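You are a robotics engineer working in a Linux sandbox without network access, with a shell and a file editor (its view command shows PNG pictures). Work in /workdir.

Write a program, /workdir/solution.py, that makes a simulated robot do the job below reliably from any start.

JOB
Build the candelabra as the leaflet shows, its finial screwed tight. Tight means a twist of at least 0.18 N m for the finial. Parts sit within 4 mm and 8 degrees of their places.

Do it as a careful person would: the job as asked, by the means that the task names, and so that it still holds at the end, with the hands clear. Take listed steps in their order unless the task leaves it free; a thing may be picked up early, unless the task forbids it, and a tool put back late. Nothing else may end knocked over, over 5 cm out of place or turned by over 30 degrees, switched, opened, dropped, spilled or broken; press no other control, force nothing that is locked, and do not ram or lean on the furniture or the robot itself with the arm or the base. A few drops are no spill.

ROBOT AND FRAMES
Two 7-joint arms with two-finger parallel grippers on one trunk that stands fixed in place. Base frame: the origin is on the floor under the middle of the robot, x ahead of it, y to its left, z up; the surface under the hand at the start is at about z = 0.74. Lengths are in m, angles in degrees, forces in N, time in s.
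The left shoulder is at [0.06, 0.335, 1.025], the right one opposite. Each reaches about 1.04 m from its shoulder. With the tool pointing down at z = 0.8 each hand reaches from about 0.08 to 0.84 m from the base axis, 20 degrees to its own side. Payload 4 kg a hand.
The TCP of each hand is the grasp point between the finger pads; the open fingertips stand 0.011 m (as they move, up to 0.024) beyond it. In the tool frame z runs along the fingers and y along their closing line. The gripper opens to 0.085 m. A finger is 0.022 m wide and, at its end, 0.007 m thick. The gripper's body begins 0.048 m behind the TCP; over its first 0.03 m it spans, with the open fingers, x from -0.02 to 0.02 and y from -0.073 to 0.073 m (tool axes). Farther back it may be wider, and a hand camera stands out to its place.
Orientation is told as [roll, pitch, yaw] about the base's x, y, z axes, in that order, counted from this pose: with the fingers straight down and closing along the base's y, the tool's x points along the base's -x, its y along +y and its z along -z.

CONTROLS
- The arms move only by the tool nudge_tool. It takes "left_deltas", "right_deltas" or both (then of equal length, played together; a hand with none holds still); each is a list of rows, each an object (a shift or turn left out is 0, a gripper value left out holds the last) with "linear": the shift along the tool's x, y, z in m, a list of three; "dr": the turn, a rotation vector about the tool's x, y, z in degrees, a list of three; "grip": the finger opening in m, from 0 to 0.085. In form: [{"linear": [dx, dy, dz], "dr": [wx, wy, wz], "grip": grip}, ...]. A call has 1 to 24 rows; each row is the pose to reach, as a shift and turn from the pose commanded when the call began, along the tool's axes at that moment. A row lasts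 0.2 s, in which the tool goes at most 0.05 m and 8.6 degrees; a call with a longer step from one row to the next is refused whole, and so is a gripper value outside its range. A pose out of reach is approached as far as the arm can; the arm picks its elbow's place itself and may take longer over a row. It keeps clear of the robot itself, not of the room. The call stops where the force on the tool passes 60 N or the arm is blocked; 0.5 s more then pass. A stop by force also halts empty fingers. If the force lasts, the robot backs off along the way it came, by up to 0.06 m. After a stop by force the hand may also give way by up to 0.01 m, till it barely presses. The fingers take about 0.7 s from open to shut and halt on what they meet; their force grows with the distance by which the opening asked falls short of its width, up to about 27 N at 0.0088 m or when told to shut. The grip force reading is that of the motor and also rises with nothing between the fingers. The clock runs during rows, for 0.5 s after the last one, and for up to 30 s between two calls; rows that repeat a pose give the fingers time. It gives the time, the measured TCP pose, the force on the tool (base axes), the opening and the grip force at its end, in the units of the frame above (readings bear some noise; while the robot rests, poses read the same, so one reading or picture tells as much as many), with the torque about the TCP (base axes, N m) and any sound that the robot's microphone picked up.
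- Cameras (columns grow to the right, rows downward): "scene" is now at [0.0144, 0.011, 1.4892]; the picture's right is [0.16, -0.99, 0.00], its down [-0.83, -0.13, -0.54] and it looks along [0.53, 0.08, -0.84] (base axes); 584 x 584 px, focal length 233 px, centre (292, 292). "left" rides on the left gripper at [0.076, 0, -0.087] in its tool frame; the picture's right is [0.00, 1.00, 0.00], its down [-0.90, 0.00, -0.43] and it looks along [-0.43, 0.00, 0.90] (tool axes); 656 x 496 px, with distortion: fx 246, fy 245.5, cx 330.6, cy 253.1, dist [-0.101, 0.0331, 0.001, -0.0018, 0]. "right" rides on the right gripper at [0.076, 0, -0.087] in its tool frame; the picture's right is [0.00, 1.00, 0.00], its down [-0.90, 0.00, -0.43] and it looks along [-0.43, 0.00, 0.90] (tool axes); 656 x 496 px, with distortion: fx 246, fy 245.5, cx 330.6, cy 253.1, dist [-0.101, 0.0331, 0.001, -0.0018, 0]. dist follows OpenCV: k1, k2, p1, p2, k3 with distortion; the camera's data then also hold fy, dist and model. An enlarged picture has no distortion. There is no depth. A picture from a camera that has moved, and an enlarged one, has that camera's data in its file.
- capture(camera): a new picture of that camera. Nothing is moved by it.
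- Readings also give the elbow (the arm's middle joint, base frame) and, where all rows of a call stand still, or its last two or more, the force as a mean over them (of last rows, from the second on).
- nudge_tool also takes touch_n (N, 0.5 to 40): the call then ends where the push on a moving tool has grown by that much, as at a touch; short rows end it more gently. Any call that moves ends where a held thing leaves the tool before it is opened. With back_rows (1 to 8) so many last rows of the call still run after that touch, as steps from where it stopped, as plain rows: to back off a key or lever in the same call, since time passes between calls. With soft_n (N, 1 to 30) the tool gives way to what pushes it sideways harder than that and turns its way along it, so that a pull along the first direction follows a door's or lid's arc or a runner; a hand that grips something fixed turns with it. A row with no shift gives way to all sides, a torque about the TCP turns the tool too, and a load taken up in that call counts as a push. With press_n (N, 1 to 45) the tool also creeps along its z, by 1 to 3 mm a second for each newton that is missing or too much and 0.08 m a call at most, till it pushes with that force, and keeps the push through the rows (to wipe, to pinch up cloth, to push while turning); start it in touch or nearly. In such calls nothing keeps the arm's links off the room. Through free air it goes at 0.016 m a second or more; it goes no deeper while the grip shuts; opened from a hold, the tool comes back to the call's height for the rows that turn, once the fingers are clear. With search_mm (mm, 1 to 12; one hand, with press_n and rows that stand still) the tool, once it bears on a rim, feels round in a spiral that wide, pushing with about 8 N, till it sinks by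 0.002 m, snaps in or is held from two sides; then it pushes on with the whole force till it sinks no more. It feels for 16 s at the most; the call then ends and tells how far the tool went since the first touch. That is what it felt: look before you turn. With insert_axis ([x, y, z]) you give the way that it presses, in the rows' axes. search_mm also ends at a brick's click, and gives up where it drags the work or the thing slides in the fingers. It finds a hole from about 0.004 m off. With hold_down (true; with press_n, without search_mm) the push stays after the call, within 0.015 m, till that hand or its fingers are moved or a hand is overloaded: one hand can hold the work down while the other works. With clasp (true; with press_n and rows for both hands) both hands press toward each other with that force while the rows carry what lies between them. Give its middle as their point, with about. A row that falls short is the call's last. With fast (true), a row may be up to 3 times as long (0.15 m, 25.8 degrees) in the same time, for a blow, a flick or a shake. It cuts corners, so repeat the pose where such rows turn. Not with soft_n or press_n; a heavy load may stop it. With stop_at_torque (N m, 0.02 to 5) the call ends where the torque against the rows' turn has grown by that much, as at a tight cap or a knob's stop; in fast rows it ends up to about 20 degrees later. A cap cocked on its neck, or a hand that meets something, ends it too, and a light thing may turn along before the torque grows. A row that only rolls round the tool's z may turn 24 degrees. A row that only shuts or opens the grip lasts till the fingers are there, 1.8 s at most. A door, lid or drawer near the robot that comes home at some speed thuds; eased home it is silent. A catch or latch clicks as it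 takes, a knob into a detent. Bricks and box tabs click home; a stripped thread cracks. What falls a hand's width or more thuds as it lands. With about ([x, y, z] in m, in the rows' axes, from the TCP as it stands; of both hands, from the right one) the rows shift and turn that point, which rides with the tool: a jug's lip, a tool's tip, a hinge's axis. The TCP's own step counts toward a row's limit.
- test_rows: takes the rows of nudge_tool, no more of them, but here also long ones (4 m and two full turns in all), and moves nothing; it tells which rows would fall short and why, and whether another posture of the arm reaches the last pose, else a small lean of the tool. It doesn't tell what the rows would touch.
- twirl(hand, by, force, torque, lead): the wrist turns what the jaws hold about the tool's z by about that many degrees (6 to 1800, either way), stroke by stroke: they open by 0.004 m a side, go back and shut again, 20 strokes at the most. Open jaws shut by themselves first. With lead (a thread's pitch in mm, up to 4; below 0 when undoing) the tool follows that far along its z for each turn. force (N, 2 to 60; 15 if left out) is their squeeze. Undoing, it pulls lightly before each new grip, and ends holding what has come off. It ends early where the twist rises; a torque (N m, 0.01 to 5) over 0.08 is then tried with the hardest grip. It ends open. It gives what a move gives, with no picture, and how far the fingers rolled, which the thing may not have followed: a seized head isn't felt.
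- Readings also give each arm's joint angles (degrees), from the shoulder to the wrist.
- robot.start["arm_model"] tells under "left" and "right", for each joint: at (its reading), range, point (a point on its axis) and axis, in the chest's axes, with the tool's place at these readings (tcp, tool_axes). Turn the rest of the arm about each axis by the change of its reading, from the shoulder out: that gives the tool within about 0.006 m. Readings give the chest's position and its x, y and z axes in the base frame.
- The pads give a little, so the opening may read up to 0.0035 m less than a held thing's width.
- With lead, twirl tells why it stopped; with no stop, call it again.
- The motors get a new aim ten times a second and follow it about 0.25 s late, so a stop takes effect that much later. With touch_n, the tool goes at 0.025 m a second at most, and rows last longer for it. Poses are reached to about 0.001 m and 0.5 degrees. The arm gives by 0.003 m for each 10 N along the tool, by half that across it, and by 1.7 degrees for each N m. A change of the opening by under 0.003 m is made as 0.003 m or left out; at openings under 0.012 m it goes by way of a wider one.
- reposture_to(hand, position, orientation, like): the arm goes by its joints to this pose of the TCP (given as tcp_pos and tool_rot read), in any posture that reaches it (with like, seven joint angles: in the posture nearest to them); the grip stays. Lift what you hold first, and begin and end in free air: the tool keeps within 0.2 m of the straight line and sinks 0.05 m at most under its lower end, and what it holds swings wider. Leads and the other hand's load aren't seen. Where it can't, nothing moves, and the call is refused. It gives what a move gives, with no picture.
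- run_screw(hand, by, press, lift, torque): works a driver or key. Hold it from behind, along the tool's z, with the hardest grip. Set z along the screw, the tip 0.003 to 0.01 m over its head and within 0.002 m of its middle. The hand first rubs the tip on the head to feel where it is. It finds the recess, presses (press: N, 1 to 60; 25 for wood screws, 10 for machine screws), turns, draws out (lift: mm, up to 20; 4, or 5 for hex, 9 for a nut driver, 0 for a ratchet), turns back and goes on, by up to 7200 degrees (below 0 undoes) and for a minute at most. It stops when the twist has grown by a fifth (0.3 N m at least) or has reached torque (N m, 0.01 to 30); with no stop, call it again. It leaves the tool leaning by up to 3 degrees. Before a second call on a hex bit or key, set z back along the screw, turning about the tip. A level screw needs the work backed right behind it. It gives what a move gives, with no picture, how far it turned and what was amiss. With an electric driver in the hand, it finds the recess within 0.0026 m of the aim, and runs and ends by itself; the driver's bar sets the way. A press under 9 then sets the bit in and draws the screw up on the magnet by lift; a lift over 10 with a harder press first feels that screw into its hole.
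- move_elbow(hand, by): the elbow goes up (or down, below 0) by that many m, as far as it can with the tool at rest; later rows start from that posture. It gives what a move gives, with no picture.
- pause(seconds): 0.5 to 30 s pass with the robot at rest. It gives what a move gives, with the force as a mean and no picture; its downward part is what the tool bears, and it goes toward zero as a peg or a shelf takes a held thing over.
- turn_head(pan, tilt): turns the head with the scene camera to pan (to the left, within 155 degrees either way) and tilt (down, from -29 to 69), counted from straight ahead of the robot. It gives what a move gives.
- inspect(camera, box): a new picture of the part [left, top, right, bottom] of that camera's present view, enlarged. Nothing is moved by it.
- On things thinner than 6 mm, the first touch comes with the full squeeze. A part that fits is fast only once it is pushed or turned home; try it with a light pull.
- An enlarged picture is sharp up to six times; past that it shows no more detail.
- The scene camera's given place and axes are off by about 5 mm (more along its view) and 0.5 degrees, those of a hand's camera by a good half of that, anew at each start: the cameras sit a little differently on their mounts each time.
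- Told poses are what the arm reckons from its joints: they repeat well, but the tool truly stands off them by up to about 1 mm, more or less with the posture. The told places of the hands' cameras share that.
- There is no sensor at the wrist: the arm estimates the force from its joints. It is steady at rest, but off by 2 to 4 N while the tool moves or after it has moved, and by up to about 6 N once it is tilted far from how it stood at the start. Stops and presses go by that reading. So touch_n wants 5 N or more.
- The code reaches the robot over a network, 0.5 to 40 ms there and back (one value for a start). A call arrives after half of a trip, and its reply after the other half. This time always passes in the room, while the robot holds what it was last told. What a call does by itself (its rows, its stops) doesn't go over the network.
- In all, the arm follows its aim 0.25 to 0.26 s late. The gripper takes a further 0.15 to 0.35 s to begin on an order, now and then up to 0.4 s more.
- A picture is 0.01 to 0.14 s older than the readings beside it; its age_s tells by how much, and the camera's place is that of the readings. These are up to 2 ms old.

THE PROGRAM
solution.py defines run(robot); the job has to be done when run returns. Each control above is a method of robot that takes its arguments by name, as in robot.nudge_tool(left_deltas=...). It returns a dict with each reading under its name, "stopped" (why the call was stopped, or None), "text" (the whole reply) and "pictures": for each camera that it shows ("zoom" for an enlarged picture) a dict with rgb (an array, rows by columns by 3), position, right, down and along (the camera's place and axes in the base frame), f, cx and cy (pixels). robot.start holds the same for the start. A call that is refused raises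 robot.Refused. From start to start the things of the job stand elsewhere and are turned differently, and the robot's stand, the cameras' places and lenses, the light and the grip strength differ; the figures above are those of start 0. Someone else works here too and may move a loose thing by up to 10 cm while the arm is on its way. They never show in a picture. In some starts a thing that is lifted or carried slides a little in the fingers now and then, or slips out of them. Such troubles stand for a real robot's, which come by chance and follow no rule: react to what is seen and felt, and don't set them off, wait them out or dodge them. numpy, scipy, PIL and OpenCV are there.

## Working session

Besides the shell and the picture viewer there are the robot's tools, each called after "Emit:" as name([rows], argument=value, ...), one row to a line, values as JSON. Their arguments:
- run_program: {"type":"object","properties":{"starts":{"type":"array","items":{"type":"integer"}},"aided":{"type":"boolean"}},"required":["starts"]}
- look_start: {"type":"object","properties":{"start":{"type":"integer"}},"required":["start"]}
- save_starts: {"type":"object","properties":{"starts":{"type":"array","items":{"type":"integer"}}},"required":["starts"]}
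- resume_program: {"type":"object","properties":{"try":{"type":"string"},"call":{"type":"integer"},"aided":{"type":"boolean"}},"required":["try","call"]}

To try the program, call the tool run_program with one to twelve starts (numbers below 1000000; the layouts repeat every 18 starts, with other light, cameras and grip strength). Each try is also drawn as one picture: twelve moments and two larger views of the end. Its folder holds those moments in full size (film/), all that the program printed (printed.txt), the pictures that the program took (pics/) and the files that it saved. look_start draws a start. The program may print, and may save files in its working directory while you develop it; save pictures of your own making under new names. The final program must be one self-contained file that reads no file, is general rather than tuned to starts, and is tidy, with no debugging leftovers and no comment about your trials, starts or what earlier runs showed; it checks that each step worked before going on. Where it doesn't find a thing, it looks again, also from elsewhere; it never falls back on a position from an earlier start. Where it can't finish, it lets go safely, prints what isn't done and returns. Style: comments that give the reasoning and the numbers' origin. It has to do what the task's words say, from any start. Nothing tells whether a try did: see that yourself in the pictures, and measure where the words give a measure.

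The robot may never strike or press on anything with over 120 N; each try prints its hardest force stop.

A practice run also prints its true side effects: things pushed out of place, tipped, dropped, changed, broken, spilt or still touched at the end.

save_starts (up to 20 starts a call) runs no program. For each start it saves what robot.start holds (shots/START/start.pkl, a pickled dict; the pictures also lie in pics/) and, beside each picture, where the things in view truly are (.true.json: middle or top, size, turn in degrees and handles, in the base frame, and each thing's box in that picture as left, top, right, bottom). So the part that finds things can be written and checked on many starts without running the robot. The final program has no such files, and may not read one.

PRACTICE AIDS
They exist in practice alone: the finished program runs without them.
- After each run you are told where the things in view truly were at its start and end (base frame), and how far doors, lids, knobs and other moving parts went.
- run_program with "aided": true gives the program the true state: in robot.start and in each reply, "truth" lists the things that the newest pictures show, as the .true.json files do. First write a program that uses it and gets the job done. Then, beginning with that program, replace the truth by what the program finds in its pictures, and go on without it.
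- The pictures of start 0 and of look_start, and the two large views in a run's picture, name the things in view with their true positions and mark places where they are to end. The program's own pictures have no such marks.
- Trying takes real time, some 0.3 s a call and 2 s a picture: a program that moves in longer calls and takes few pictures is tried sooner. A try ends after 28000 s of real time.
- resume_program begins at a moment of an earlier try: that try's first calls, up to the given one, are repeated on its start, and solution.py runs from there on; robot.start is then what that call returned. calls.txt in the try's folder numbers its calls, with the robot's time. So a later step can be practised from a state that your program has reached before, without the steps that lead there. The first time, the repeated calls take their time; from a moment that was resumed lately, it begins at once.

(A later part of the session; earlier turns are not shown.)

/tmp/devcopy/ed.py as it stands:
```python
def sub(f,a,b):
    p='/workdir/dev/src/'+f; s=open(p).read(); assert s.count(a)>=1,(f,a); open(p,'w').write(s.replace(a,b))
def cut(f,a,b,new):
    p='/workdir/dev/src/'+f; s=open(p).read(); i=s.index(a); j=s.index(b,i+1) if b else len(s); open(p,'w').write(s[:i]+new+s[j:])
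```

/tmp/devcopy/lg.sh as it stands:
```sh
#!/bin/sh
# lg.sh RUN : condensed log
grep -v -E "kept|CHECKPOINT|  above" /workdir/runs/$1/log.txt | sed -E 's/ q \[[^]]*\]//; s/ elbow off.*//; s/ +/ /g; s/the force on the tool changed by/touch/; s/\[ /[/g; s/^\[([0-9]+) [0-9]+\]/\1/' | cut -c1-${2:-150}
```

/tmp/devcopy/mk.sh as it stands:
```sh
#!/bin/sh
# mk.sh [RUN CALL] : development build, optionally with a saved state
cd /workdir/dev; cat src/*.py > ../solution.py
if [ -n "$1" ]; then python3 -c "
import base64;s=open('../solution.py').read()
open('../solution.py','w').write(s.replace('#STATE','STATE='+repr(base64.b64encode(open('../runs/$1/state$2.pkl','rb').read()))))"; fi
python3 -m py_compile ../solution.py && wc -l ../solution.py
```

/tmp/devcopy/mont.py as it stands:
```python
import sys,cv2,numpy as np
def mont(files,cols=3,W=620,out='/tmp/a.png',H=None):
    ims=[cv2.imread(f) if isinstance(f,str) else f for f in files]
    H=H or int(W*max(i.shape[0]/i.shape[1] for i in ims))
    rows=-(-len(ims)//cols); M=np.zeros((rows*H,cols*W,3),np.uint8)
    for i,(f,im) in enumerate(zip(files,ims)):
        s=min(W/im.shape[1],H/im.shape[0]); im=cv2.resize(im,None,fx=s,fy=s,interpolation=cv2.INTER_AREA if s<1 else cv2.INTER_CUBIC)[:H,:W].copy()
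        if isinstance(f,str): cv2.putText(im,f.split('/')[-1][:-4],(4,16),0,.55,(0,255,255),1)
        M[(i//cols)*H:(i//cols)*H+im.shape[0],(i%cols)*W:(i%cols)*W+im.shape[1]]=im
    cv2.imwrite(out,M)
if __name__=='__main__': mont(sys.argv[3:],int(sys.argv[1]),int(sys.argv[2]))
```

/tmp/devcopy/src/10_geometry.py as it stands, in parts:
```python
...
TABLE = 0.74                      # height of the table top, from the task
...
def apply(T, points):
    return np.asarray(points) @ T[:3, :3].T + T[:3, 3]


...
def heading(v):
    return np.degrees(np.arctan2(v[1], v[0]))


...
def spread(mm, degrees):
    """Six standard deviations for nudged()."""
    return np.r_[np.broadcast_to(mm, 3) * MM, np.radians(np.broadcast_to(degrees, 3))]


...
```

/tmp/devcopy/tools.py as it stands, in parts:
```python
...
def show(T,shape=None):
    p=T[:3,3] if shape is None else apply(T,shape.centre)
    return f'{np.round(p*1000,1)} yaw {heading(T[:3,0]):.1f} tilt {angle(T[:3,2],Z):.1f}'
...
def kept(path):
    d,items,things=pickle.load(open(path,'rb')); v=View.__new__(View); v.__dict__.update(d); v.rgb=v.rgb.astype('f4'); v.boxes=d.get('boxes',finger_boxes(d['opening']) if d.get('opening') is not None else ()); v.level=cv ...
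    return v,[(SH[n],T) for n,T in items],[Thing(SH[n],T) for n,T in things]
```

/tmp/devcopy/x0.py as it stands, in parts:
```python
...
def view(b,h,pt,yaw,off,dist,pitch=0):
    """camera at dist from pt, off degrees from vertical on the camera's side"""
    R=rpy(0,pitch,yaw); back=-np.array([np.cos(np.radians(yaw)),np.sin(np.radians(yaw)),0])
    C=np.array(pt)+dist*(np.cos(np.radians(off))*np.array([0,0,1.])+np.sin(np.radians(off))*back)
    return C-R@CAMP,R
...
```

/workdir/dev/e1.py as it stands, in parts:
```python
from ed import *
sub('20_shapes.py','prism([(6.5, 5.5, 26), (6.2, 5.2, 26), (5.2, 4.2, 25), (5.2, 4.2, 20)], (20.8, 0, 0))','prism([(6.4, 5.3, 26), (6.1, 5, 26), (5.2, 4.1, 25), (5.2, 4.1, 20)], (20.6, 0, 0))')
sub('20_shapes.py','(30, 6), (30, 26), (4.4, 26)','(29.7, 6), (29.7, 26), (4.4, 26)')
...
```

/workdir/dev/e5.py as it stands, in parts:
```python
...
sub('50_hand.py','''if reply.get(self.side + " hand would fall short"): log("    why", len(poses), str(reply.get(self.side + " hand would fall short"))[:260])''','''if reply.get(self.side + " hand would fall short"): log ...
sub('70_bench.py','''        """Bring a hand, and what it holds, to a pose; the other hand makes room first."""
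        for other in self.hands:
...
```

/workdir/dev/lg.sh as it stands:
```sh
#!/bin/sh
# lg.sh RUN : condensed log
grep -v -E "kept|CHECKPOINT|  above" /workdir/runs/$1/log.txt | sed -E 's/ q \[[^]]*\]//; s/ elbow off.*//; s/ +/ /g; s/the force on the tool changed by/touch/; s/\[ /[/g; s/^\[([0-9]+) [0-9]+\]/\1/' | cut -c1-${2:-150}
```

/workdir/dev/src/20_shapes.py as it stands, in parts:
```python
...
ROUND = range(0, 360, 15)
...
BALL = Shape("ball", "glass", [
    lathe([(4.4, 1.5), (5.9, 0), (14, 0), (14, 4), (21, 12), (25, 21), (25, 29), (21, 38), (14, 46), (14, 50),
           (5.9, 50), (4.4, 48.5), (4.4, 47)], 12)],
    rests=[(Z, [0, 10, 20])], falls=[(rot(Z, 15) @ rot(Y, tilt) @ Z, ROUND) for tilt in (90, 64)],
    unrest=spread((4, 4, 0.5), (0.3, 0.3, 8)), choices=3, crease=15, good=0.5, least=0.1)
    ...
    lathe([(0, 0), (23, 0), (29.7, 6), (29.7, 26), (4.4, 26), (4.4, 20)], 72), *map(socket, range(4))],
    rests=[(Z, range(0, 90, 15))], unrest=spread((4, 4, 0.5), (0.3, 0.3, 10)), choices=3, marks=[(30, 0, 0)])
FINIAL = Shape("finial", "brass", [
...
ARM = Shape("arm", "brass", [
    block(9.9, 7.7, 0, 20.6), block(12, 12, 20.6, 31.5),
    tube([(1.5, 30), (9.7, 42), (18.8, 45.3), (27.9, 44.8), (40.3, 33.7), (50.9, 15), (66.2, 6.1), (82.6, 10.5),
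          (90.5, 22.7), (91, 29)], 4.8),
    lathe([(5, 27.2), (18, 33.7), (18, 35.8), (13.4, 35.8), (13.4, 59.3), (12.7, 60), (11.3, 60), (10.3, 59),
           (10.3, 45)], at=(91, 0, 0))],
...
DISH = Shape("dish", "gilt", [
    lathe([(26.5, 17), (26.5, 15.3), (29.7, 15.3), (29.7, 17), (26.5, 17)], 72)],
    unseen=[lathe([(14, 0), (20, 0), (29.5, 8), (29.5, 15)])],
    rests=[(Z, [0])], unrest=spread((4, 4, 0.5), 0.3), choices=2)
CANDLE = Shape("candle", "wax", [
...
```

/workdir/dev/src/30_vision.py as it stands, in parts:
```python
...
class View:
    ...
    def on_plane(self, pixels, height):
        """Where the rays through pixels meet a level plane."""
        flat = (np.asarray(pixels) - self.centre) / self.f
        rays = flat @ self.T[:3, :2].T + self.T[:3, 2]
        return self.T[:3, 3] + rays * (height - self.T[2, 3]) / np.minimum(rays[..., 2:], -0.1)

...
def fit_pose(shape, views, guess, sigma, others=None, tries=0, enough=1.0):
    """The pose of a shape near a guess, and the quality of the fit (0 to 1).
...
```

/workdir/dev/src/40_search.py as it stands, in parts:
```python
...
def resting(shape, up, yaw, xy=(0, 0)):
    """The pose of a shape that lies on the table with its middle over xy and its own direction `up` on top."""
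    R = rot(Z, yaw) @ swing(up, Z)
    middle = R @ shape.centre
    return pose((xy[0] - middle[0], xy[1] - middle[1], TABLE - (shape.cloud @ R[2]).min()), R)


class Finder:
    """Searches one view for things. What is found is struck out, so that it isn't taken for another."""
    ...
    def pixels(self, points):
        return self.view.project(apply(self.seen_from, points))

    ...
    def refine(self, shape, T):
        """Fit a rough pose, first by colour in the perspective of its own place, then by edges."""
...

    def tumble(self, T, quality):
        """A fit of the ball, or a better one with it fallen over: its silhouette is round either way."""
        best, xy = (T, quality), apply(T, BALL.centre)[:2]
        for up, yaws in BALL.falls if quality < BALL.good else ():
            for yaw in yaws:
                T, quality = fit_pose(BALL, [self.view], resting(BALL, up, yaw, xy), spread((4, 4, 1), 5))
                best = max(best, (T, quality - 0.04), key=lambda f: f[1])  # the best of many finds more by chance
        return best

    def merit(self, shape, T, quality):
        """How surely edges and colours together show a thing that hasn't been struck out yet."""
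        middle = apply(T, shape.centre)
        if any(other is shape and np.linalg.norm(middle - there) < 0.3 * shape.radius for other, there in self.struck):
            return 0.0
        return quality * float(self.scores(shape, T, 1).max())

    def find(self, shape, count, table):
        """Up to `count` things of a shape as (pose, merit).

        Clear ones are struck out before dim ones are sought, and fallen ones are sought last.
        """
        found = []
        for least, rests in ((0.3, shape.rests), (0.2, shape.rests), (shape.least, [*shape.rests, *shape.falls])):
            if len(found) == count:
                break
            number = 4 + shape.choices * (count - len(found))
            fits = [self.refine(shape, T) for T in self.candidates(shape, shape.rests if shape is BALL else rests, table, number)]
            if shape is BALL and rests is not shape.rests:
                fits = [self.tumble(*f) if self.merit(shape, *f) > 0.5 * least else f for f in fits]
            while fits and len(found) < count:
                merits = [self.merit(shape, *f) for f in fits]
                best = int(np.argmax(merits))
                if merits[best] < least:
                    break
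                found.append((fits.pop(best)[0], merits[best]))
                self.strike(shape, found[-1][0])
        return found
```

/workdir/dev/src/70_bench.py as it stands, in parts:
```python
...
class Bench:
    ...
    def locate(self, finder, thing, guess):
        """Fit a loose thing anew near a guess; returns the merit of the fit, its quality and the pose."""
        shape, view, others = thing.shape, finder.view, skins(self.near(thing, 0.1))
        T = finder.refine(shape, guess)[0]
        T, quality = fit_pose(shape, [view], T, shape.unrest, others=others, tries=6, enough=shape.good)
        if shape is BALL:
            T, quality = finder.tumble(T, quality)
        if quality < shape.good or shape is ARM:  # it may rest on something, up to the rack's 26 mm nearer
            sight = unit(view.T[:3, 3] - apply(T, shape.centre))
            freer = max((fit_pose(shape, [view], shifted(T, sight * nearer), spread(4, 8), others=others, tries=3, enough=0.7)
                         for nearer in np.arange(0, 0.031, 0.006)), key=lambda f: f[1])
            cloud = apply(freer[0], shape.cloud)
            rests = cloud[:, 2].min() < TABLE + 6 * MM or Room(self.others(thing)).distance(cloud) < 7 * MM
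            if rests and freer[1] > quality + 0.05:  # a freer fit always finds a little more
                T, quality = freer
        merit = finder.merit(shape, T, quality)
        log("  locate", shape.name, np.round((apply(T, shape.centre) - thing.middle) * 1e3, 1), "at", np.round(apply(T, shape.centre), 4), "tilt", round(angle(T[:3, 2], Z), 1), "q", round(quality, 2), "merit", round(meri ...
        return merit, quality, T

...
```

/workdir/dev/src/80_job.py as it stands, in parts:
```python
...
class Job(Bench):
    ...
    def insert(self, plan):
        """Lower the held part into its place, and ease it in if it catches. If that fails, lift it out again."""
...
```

Emit:
run_program(starts=[5,6,10,11], aided=true)

```text
start 5: the program ran to its end; ended at 1382 s after 890 calls; force stops 0; side effects: none; picture: runs/036_start5/film.png
truly, at the start (base frame, m): candelabra foot middle [0.455, 0.011, 0.814], turned -92.0 degrees; crystal ball middle [0.375, 0.521, 0.765], turned -91.0 degrees; arm hub middle [0.45, 0.163, 0.753], turned -146.0 degrees; candle arm middle [0.429, -0.291, 0.755], turned -39.0 degrees; drip dish middle [0.277, 0.236, 0.749], turned -137.0 degrees; taper candle middle [0.31, 0.42, 0.81], turned -89.0 degrees; candle arm middle [0.249, -0.286, 0.768], turned 75.0 degrees; drip dish middle [0.317, 0.114, 0.749], turned -36.0 degrees; taper candle middle [0.368, 0.421, 0.81], turned -89.0 degrees; candle arm middle [0.321, -0.02, 0.768], turned -117.0 degrees; drip dish middle [0.461, 0.334, 0.749], turned -144.0 degrees; taper candle middle [0.426, 0.422, 0.81], turned -89.0 degrees; candle arm middle [0.573, -0.05, 0.768], turned 84.0 degrees; drip dish middle [0.661, 0.224, 0.749], turned 4.0 degrees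; taper candle middle [0.484, 0.423, 0.81], turned -89.0 degrees; finial middle [0.669, 0.105, 0.753], turned -143.0 degrees
truly, at the end (base frame, m): candelabra foot middle [0.455, 0.011, 0.814], turned -92.0 degrees; crystal ball middle [0.966, 0.615, 0.765], turned -178.0 degrees; arm hub middle [0.45, 0.163, 0.753], turned -146.0 degrees; candle arm middle [0.429, -0.291, 0.755], turned -39.0 degrees; drip dish middle [0.277, 0.236, 0.749], turned -137.0 degrees; taper candle middle [0.31, 0.42, 0.81], turned -89.0 degrees; candle arm middle [0.249, -0.286, 0.768], turned 75.0 degrees; drip dish middle [0.317, 0.114, 0.749], turned -36.0 degrees; taper candle middle [0.368, 0.421, 0.81], turned -89.0 degrees; candle arm middle [0.321, -0.02, 0.768], turned -117.0 degrees; drip dish middle [0.461, 0.334, 0.749], turned -144.0 degrees; taper candle middle [0.426, 0.422, 0.81], turned -89.0 degrees; candle arm middle [0.573, -0.05, 0.768], turned 84.0 degrees; drip dish middle [0.766, 0.269, 0.749], turned -129.0 degrees; taper candle middle [0.484, 0.423, 0.81], turned -89.0 degrees; finial middle [0.669, 0.105, 0.753], turned -143.0 degrees
Looking again: the left hand didn't arrive: the held thing left the tool
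Looking again: the left hand didn't arrive: the held thing left the tool
Looking again: no ball is to be found
Looking again: no ball is to be found
Looking again: no ball is to be found
Looking again: no ball is to be found
Looking again: no ball is to be found
Looking again: no ball is to be found
Looking again: no ball is to be found
Looking again: no ball is to be found
Looking again: no ball is to be found
Looking again: no ball is to be found
Looking again: no ball is to be found
Looking again: no ball is to be found
Looking again: no ball is to be found
Not done: place the ball, place the hub, place the finial, place the arm, place the arm, place the arm, place the arm, place the dish, place the dish, place the dish, place the dish, place the candle, place the candle, place the candle, place the candle, tighten the finial.

start 6: the program ran to its end; ended at 1368 s after 861 calls; force stops 0; side effects: none; picture: runs/036_start6/film.png
truly, at the start (base frame, m): candelabra foot middle [0.37, -0.046, 0.814], turned 124.0 degrees; crystal ball middle [0.665, 0.016, 0.765], turned 109.0 degrees; arm hub middle [0.568, 0.017, 0.753], turned -110.0 degrees; candle arm middle [0.318, -0.333, 0.768], turned -67.0 degrees; drip dish middle [0.365, 0.238, 0.749], turned 50.0 degrees; taper candle middle [0.344, 0.403, 0.81], turned -94.0 degrees; candle arm middle [0.444, -0.279, 0.778], turned -114.0 degrees; drip dish middle [0.657, 0.213, 0.749], turned 116.0 degrees; taper candle middle [0.402, 0.398, 0.81], turned -94.0 degrees; candle arm middle [0.567, -0.336, 0.77], turned 110.0 degrees; drip dish middle [0.525, 0.271, 0.749], turned 127.0 degrees; taper candle middle [0.46, 0.394, 0.81], turned -94.0 degrees; candle arm middle [0.624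, -0.094, 0.768], turned 139.0 degrees; drip dish middle [0.56, 0.111, 0.749], turned -90.0 degrees; taper candle middle [0.518, 0.39, 0.81], turned -94.0 degrees; finial middle [0.727, 0.094, 0.753], turned 99.0 degrees
truly, at the end (base frame, m): candelabra foot middle [0.37, -0.046, 0.814], turned 124.0 degrees; crystal ball middle [0.867, -0.086, 0.764], turned -72.0 degrees; arm hub middle [0.568, 0.017, 0.753], turned -110.0 degrees; candle arm middle [0.318, -0.333, 0.768], turned -67.0 degrees; drip dish middle [0.365, 0.238, 0.749], turned 50.0 degrees; taper candle middle [0.344, 0.403, 0.81], turned -94.0 degrees; candle arm middle [0.444, -0.279, 0.778], turned -114.0 degrees; drip dish middle [0.657, 0.213, 0.749], turned 116.0 degrees; taper candle middle [0.402, 0.398, 0.81], turned -94.0 degrees; candle arm middle [0.567, -0.336, 0.77], turned 110.0 degrees; drip dish middle [0.525, 0.271, 0.749], turned 127.0 degrees; taper candle middle [0.46, 0.394, 0.81], turned -94.0 degrees; candle arm middle [0.624, -0.094, 0.768], turned 139.0 degrees; drip dish middle [0.56, 0.111, 0.749], turned -90.0 degrees; taper candle middle [0.518, 0.39, 0.81], turned -94.0 degrees; finial middle [0.727, 0.094, 0.753], turned 99.0 degrees
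Looking again: the left hand didn't arrive: the held thing left the tool
Looking again: the left hand didn't arrive: the held thing left the tool
Looking again: no ball can be taken
Looking again: no ball is to be found
Looking again: no ball is to be found
Looking again: no ball is to be found
Looking again: no ball is to be found
Looking again: no ball is to be found
Looking again: no ball is to be found
Looking again: no ball is to be found
Looking again: no ball is to be found
Looking again: no ball is to be found
Looking again: no ball is to be found
Looking again: no ball is to be found
Looking again: no ball is to be found
Not done: place the ball, place the hub, place the finial, place the arm, place the arm, place the arm, place the arm, place the dish, place the dish, place the dish, place the dish, place the candle, place the candle, place the candle, place the candle, tighten the finial.

start 10: the program ran to its end; ended at 1494 s after 932 calls; force stops 0; side effects: cd ball on the floor; picture: runs/036_start10/film.png
truly, at the start (base frame, m): candelabra foot middle [0.491, -0.033, 0.814], turned -98.0 degrees; crystal ball middle [0.515, 0.142, 0.765], turned 42.0 degrees; arm hub middle [0.816, 0.204, 0.753], turned 146.0 degrees; candle arm middle [0.328, -0.231, 0.769], turned 166.0 degrees; drip dish middle [0.565, 0.238, 0.749], turned 126.0 degrees; taper candle middle [0.425, 0.362, 0.81], turned -90.0 degrees; candle arm middle [0.427, -0.245, 0.778], turned -92.0 degrees; drip dish middle [0.337, 0.194, 0.749], turned 78.0 degrees; taper candle middle [0.483, 0.362, 0.81], turned -90.0 degrees; candle arm middle [0.336, -0.114, 0.768], turned 152.0 degrees; drip dish middle [0.623, -0.028, 0.749], turned 160.0 degrees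; taper candle middle [0.541, 0.362, 0.81], turned -90.0 degrees; candle arm middle [0.637, -0.31, 0.768], turned 85.0 degrees; drip dish middle [0.703, 0.123, 0.749], turned -53.0 degrees; taper candle middle [0.599, 0.362, 0.81], turned -90.0 degrees; finial middle [0.413, 0.204, 0.753], turned -119.0 degrees
truly, at the end (base frame, m): candelabra foot middle [0.491, -0.033, 0.814], turned -98.0 degrees; crystal ball middle [-0.407, 0.282, 0.025], turned -23.0 degrees; arm hub middle [0.816, 0.204, 0.753], turned 146.0 degrees; candle arm middle [0.328, -0.231, 0.769], turned 166.0 degrees; drip dish middle [0.565, 0.238, 0.749], turned 126.0 degrees; taper candle middle [0.425, 0.362, 0.81], turned -90.0 degrees; candle arm middle [0.427, -0.245, 0.778], turned -92.0 degrees; drip dish middle [0.337, 0.194, 0.749], turned 78.0 degrees; taper candle middle [0.483, 0.362, 0.81], turned -90.0 degrees; candle arm middle [0.336, -0.114, 0.768], turned 152.0 degrees; drip dish middle [0.665, -0.095, 0.749], turned -179.0 degrees; taper candle middle [0.541, 0.362, 0.81], turned -90.0 degrees; candle arm middle [0.637, -0.31, 0.768], turned 85.0 degrees; drip dish middle [0.703, 0.123, 0.749], turned -53.0 degrees; taper candle middle [0.599, 0.362, 0.81], turned -90.0 degrees; finial middle [0.413, 0.204, 0.753], turned -119.0 degrees
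Looking again: the left hand didn't arrive: the held thing left the tool
Looking again: the foot isn't where it was
Looking again: the left hand didn't arrive: the held thing left the tool
Looking again: no ball is to be found
Looking again: no ball is to be found
Looking again: no ball is to be found
Looking again: no ball is to be found
Looking again: no ball is to be found
Looking again: no ball is to be found
Looking again: no ball is to be found
Looking again: no ball is to be found
Looking again: no ball is to be found
Looking again: no ball is to be found
Looking again: no ball is to be found
Looking again: no ball is to be found
Looking again: no ball is to be found
Not done: place the ball, place the hub, place the finial, place the arm, place the arm, place the arm, place the arm, place the dish, place the dish, place the dish, place the dish, place the candle, place the candle, place the candle, place the candle, tighten the finial.

start 11: the program ran to its end; ended at 2481 s after 1504 calls; force stops 0; side effects: none; picture: runs/036_start11/film.png
truly, at the start (base frame, m): candelabra foot middle [0.579, 0.073, 0.814], turned 126.0 degrees; crystal ball middle [0.432, 0.173, 0.765], turned -169.0 degrees; arm hub middle [0.504, 0.31, 0.753], turned 102.0 degrees; candle arm middle [0.352, -0.156, 0.768], turned -107.0 degrees; drip dish middle [0.409, 0.368, 0.749], turned 71.0 degrees; taper candle middle [0.425, 0.46, 0.81], turned -90.0 degrees; candle arm middle [0.389, 0.06, 0.768], turned 132.0 degrees; drip dish middle [0.423, 0.554, 0.749], turned 115.0 degrees; taper candle middle [0.483, 0.46, 0.81], turned -90.0 degrees; candle arm middle [0.468, -0.181, 0.777], turned 155.0 degrees; drip dish middle [0.682, 0.337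, 0.749], turned -30.0 degrees; taper candle middle [0.541, 0.46, 0.81], turned -90.0 degrees; candle arm middle [0.655, -0.15, 0.769], turned -1.0 degrees; drip dish middle [0.573, 0.578, 0.749], turned -49.0 degrees; taper candle middle [0.599, 0.46, 0.81], turned -90.0 degrees; finial middle [0.635, 0.225, 0.753], turned 124.0 degrees
truly, at the end (base frame, m): candelabra foot middle [0.579, 0.073, 0.814], turned 126.0 degrees; crystal ball middle [0.58, 0.073, 0.825], turned 165.0 degrees; arm hub middle [0.58, 0.073, 0.863], turned 30.0 degrees; candle arm middle [0.544, 0.135, 0.885], turned 120.0 degrees; drip dish middle [0.525, 0.169, 0.899], turned 58.0 degrees; taper candle middle [0.425, 0.46, 0.81], turned -90.0 degrees; candle arm middle [0.615, 0.011, 0.885], turned -60.0 degrees; drip dish middle [0.677, 0.129, 0.899], turned 69.0 degrees; taper candle middle [0.483, 0.46, 0.81], turned -90.0 degrees; candle arm middle [0.518, 0.037, 0.885], turned -150.0 degrees; drip dish middle [0.484, 0.018, 0.886], turned -38.0 degrees; taper candle middle [0.541, 0.46, 0.81], turned -90.0 degrees; candle arm middle [0.641, 0.108, 0.885], turned 30.0 degrees; drip dish middle [0.484, 0.018, 0.903], turned -112.0 degrees; taper candle middle [0.599, 0.46, 0.81], turned -90.0 degrees; finial middle [0.579, 0.073, 0.906], turned 21.0 degrees
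Looking again: the left hand didn't arrive: the held thing left the tool
Looking again: the finial isn't where it was
Looking again: the left hand didn't arrive: the held thing left the tool
Looking again: the dish isn't where it was
Looking again: the left hand didn't arrive: the held thing left the tool
Looking again: the dish isn't seen sitting in its place
Looking again: the left hand didn't arrive: the held thing left the tool
Looking again: no dish is to be found
Looking again: the dish isn't seen sitting in its place
Looking again: no dish is to be found
Looking again: no dish is to be found
Looking again: no dish is to be found
Looking again: no dish is to be found
Looking again: the dish isn't where it was
Looking again: no dish is to be found
Looking again: no dish is to be found
Looking again: no dish is to be found
Looking again: no dish is to be found
Looking again: the dish isn't where it was
Looking again: no dish is to be found
Looking again: no dish is to be found
Not done: place the dish, place the candle, place the candle, place the candle, place the candle.
```

```bash
cd /workdir; for s in 5 6 10; do echo == $s; dev/lg.sh 036_start$s 150 | grep -E "DROP|LANDED|locate ball|gripped|TROUBLE|in hand|found ball \[\(" | head -14; done; dev/lg.sh 036_start11 190 | awk '$1>900' | grep -E "DROP|LANDED|locate dish|gripped|TROUBLE|in hand|lowered|found dish|seated dish" | head -60
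```

```text
== 5
19 found ball [([0.377, 0.532, 0.765], 0.18)]
100 locate ball [-2.5 -5.8 0.2] at [0.3752 0.5222 0.7655] tilt 0.2 q 0.56 merit 0.24
107 gripped 0.0479 roll 30
110 DROP ball from [0.427 0.499 0.948] tilt 7
114 TROUBLE the left hand didn't arrive: the held thing left the tool
120 LANDED ball [([0.455, 0.505, 0.765], 180)]
135 found ball [([0.458, 0.512, 0.765], 0.19)]
162 locate ball [-3.2 -6.8 -0.3] at [0.4553 0.5052 0.7648] tilt 104.3 q 0.31 merit 0.11
177 gripped 0.0493 roll 28
187 in hand ball [-1.5 0.1 0.2] 3.9 q 0.37 [0. 0. 0.]
208 DROP ball from [0.519 0.088 0.935] tilt 0
212 TROUBLE the left hand didn't arrive: the held thing left the tool
221 LANDED ball [([0.966, 0.615, 0.765], 114)]
308 TROUBLE no ball is to be found
== 6
15 found ball [([0.657, 0.019, 0.765], 0.3)]
89 locate ball [3.5 0.7 -0.2] at [0.6646 0.0167 0.7648] tilt 0.2 q 0.63 merit 0.27
96 gripped 0.048 roll 86
100 DROP ball from [0.64 0.026 0.947] tilt 6
103 TROUBLE the left hand didn't arrive: the held thing left the tool
111 LANDED ball [([0.798, -0.022, 0.765], 66)]
126 found ball [([0.794, -0.021, 0.764], 0.23)]
163 locate ball [4.8 -1.2 0.9] at [0.7987 -0.0219 0.7645] tilt 67.3 q 0.59 merit 0.28
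170 gripped 0.0484 roll -53
174 DROP ball from [0.758 -0.013 0.947] tilt 65
177 TROUBLE the left hand didn't arrive: the held thing left the tool
187 LANDED ball [([0.867, -0.086, 0.764], 113)]
220 found ball [([0.866, -0.088, 0.764], 0.11)]
228 locate ball [0.5 0.1 -0.2] at [0.8667 -0.0879 0.7641] tilt 67.3 q 0.54 merit 0.22
== 10
19 found ball [([0.522, 0.144, 0.765], 0.24)]
96 locate ball [-1.3 -1.2 0.2] at [0.5155 0.1427 0.7654] tilt 0.1 q 0.59 merit 0.24
104 gripped 0.048 roll 52
107 DROP ball from [0.514 0.117 0.948] tilt 8
110 TROUBLE the left hand didn't arrive: the held thing left the tool
118 LANDED ball [([0.583, 0.03, 0.765], 114)]
134 found ball [([0.589, 0.031, 0.764], 0.13)]
168 locate ball [-3.9 0.6 3.1] at [0.5851 0.0312 0.7671] tilt 58.7 q 0.35 merit 0.17
168 locate ball [-4.6 -0.3 1.3] at [0.5843 0.0302 0.7653] tilt 65.3 q 0.43 merit 0.2
184 locate ball [-2.2 0. -2.4] at [0.5822 0.0303 0.7629] tilt 66.9 q 0.47 merit 0.13
184 locate ball [-1.1 -0.5 -0.9] at [0.5833 0.0298 0.7644] tilt 66.5 q 0.42 merit 0.14
199 gripped 0.0496 roll -23
206 in hand ball [0.6 -0.1 0.4] 1.5 q 0.46 [0. 0. 0.]
206 TROUBLE the foot isn't where it was
909 found dish [([0.596, 0.196, 0.749], 0.61)]
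918 locate dish [-1.9 -1. -10. ] at [0.5945 0.1954 0.7385] tilt 6.9 q 0.73 merit 0.49
929 gripped 0.0588 roll 57
936 in hand dish [1.4 0.6 3.9] 4.4 q 0.55 [0. 0. 0.]
942 lowered [0.4 0.1 -2.2] None [0.1, 2.1, -1.0] roll 50
945 seated dish [4.2 2.2 -2.4] 1.3 q 0.22 
945 TROUBLE the dish isn't seen sitting in its place
973 seated dish [3.2 1.7 -5.1] 4.5 q 0.29 
985 seated dish [4.3 3.2 -2.3] 0.2 q 0.19 
985 seated dish [4.4 -4.1 0.7] 1.0 q 0.11 (empty)
985 seated dish [6. 6.1 -0.6] 1.4 q 0.1 (empty)
985 seated dish [-5.3 2.2 0.1] 0.4 q 0.11 (empty)
985 seated dish [2.9 1.7 -5.2] 4.3 q 0.28 (empty)
985 found dish [([0.578, 0.572, 0.749], 0.72), ([0.415, 0.366, 0.749], 0.71), ([0.43, 0.549, 0.749], 0.64)]
1014 found dish []
1018 found dish []
1032 found dish []
1037 found dish []
1045 found dish []
1048 found dish []
1061 found dish []
1064 found dish []
1075 locate dish [-4.7 1.7 0.4] at [0.41 0.3675 0.749 ] tilt 0.4 q 0.79 merit 0.75
1083 gripped 0.0588 roll -14
1089 in hand dish [-0.7 -0.1 1. ] 0.5 q 0.56 [0. 0. 0.]
1094 lowered [0. 0.2 0.4] None [-0.8, 2.2, 0.4] roll -10
1098 seated dish [0.7 0.2 -1. ] 0.4 q 0.84 
1104 locate dish [-4.5 5.7 0.4] at [0.5737 0.5776 0.7489] tilt 0.2 q 0.83 merit 0.77
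1110 gripped 0.0576 roll 7
1115 DROP dish from [0.601 0.45 0.974] tilt 1
1118 TROUBLE the left hand didn't arrive: the held thing left the tool
1125 LANDED dish [([0.423, 0.554, 0.749], 0), ([0.483, 0.017, 0.886], 179), ([0.578, 0.534, 0.749], 0)]
1140 seated dish [1.1 -0.6 0.8] 0.3 q 0.83 
1140 seated dish [4.6 -4.5 0.4] 0.7 q 0.13 (empty)
1140 seated dish [0.4 5.4 1.7] 0.5 q 0.11 (empty)
1140 seated dish [3.2 3.5 -1.8] 0.5 q 0.26 (empty)
1140 found dish [([0.43, 0.549, 0.749], 0.66), ([0.583, 0.528, 0.749], 0.31)]
1162 found dish []
1166 found dish []
1169 found dish []
1180 found dish []
1184 found dish []
1193 found dish []
1196 found dish []
1207 found dish []
1210 found dish []
1220 locate dish [-4.2 5.2 0.8] at [0.5789 0.533 0.7493] tilt 0.2 q 0.83 merit 0.76
1226 gripped 0.0588 roll 26
1238 in hand dish [0.1 0.3 1.2] 0.3 q 0.65 [0. 0. 0.]
1243 lowered [-0.3 -0.9 1.2] None [1.6, 1.6, 2.8] roll 24
1250 seated dish [0.5 -0.1 2.3] 0.5 q 0.8 
1256 locate dish [-5.8 3.9 0.7] at [0.4238 0.5529 0.7493] tilt 0.2 q 0.82 merit 0.76
1264 gripped 0.0588 roll 33
1271 in hand dish [-0.8 0.5 0.9] 0.3 q 0.71 [0. 0. 0.]
1276 lowered [0. 0.4 -0.7] None [2.6, 0.7, 0.9] roll 34
1280 seated dish [0.2 0.3 -0.3] 0.2 q 0.81 
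1280 TROUBLE no dish is to be found
1303 seated dish [0.4 -0.1 3. ] 0.6 q 0.76 
1312 seated dish [0.6 0.1 3.2] 0.9 q 0.72 
1312 seated dish [0.8 -0.1 -0.5] 0.5 q 0.8 
```

```bash
cd /workdir/dev; cat > /tmp/e.py <<'EOF'
from ed import *
sub('20_shapes.py','''    rests=[(Z, range(0, 90, 15))], unrest=spread((4, 4, 0.5), (0.3, 0.3, 10)), choices=3, marks=[(30, 0, 0)])''',
'''    rests=[(Z, range(0, 90, 15))], falls=[(-Z, [0]), (X, ROUND)], unrest=spread((4, 4, 0.5), (0.3, 0.3, 10)), choices=3,
    marks=[(30, 0, 0)])''')
sub('20_shapes.py','''    rests=[(Z, [0])], unrest=spread((4, 4, 0.5), 0.3), choices=2)''','''    rests=[(Z, [0])], falls=[(-Z, [0])], unrest=spread((4, 4, 0.5), 0.3), choices=2)''')
cut('40_search.py','    def tumble(','    def merit(','''    def tumble(self, shape, T, quality):
        """A fit of a round shape, or a better one with it fallen over, which looks much the same."""
        best, there = (T, quality), self.pixels(apply(T, shape.centre))
        for up, yaws in shape.falls if quality < 1.2 * shape.good else ():
            xy = self.view.on_plane(there, apply(resting(shape, up, 0), shape.centre)[2])[:2]
            for yaw in yaws:
                T, quality = fit_pose(shape, [self.view], resting(shape, up, yaw, xy), spread((5, 5, 0.5), 5),
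                                      windows=(8, *WINDOWS))
                best = max(best, (T, quality - 0.06), key=lambda f: f[1])  # the best of many finds more by chance
        return best

''')
sub('40_search.py','self.tumble(*f)','self.tumble(shape, *f)')
sub('70_bench.py','''        if shape is BALL:
            T, quality = finder.tumble(T, quality)''','''        if shape is not ARM:
            T, quality = finder.tumble(shape, T, quality)''')
sub('40_search.py''',''', spread((5, 5, 0.5), 5),
                                      windows=(8, *WINDOWS))''',', spread((5, 5, 0.5), 5), tries=6 // len(yaws))')
EOF
PYTHONPATH=.:$PYTHONPATH python3 /tmp/e.py; cat > /tmp/t.py <<'EOF'
import sys; sys.path.insert(0,'/workdir/dev')
from tools import *
def test(f):
    v,items,things=kept(f); S,T=items[0]; fi=Finder(v)
    T=resting(S,Z,heading(T[:3,0]),v.on_plane(fi.pixels(apply(T,S.centre)),TABLE+S.centre[2])[:2])
    T=fi.refine(S,T)[0]; T,q=fit_pose(S,[v],T,S.unrest,tries=6,enough=S.good); T2,q2=fi.tumble(S,T,0.0)
    return q,q2,T2
for name in ('hub','dish'):
    r=[test(f) for f in sorted(glob.glob(f'/workdir/runs/03[01]_start*/*look_{name}.pkl'))[::1 if name=='hub' else 3]]
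    print(name,' '.join(f'{q:.2f}/{q2:.2f}' for q,q2,_ in r))
for f in sorted(glob.glob('/workdir/runs/036_start11/*look_dish.pkl'))[:5]:
    q,q2,T=test(f); print(f[-18:],round(q,2),round(q2,2),show(T,DISH))
for f in sorted(glob.glob('/workdir/runs/036_start5/*look_ball.pkl'))[:3]:
    q,q2,T=test(f); print(f[-18:],round(q,2),round(q2,2),show(T,BALL))
EOF
python3 /tmp/t.py; cd ..; python3 dev/mont.py 3 500 $(ls runs/036_start5/*look_ball.jpg | sed -n '2p') $(ls runs/036_start11/*look_dish.jpg | sed -n '3p') $(ls runs/036_start10/*over_foot.jpg | sed -n '2p')
```

```text
hub 0.57/0.55 0.59/0.58 0.62/0.46 0.59/0.47 0.63/0.45 0.68/0.49 0.62/0.45 0.76/0.65 0.65/0.56 0.66/0.58 0.67/0.52 0.59/0.38 0.58/0.47 0.57/0.44 0.65/0.57 0.68/0.50 0.69/0.58 0.64/0.53 0.63/0.59 0.66/0.49
dish 0.80/0.35 0.83/0.34 0.59/0.26 0.72/0.22 0.65/0.34 0.77/0.30 0.86/0.41 0.74/0.33 0.86/0.40 0.75/0.31 0.82/0.32 0.51/0.26 0.16/0.04 0.84/0.39 0.84/0.34 0.72/0.33 0.73/0.31 0.73/0.28 0.74/0.32 0.75/0.25 0.76/0.28 0.73/0.34 0.81/0.27 0.81/0.31 0.85/0.38 0.76/0.28 0.77/0.34 0.84/0.40 0.72/0.29
k056_look_dish.pkl 0.82 0.29 [673.8 337.  748.1] yaw -102.4 tilt 173.0
k068_look_dish.pkl 0.15 0.21 [569.7 173.7 748.4] yaw -102.6 tilt 166.2
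k081_look_dish.pkl 0.38 0.29 [584.2 197.7 748.5] yaw -102.5 tilt 175.6
k082_look_dish.pkl 0.35 0.4 [585.6 194.  748.7] yaw -102.5 tilt 172.1
k095_look_dish.pkl 0.43 0.54 [594.8 195.6 748.2] yaw -102.5 tilt 178.0
k010_look_ball.pkl 0.56 0.26 [375.7 520.6 764.2] yaw -101.9 tilt 63.9
k014_look_ball.pkl 0.56 0.27 [455.4 505.3 764.8] yaw -150.7 tilt 89.6
```

View /tmp/a.png

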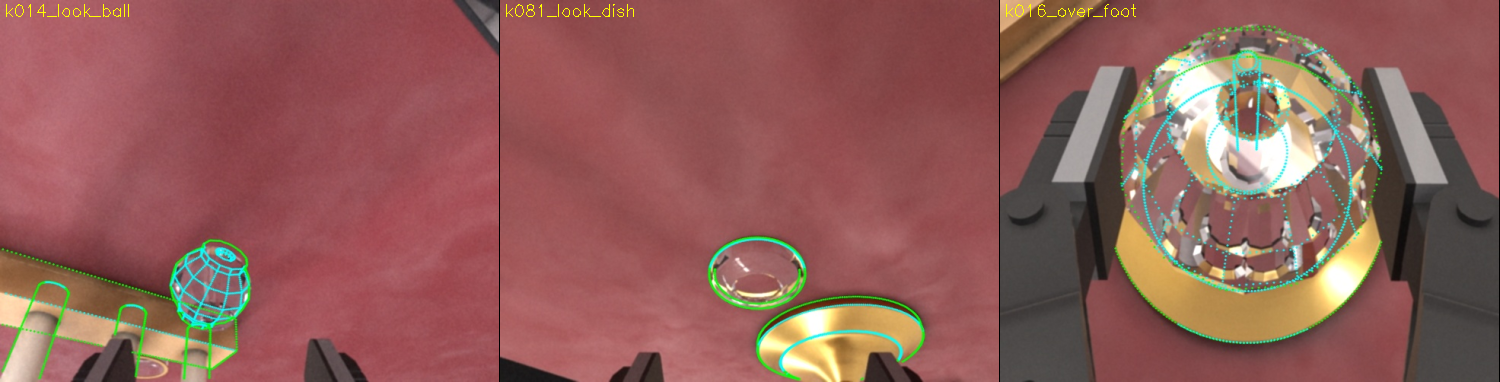

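```bash
cd /workdir; ls dev dev/src; wc -l dev/src/*; cat dev/mk.sh
```

```text
dev:
a1.py
a2.py
dbg.py
dry.py
e1.py
e2.py
e3.py
e4.py
e5.py
e6.py
e7.py
ed.py
f1.py
f2.py
f3.py
fix0_left.npy
fix0_left_b.npy
fix0_right.npy
fix0_right_b.npy
fix14_left_b.npy
fix14_right_b.npy
fix5_left_b.npy
fix5_right_b.npy
h1.py
h2.py
h3.py
h4.py
k1.py
layouts.pkl
lg.sh
mk.sh
mklay.py
mont.py
mos.py
rect.py
shapefit.py
src
t1.py
t10.py
t11.py
t12.py
t13.py
t2.py
t3.py
t4.py
t5.py
t6.py
t7.py
t8.py
t9.py
tools.py
x0.py
x1.py

dev/src:
10_geometry.py
20_shapes.py
25_gripper.py
30_vision.py
40_search.py
50_hand.py
60_plan.py
70_bench.py
80_job.py
95_dev.py
    87 dev/src/10_geometry.py
   142 dev/src/20_shapes.py
    44 dev/src/25_gripper.py
   202 dev/src/30_vision.py
   222 dev/src/40_search.py
   247 dev/src/50_hand.py
   285 dev/src/60_plan.py
   291 dev/src/70_bench.py
   618 dev/src/80_job.py
    99 dev/src/95_dev.py
  2237 total
#!/bin/sh
# [DROP='dict(...)'] mk.sh [RUN CALL] : development build, optionally with a saved state
cd /workdir/dev; cat src/*.py > ../solution.py
if [ -n "$DROP" ]; then sed -i "s/^#DROP/DROP = $DROP/" ../solution.py; fi
if [ -n "$1" ]; then python3 -c "
import base64;s=open('../solution.py').read()
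open('../solution.py','w').write(s.replace('#STATE','STATE='+repr(base64.b64encode(open('../runs/$1/state$2.pkl','rb').read()))))"; fi
python3 -m py_compile ../solution.py && wc -l ../solution.py
```

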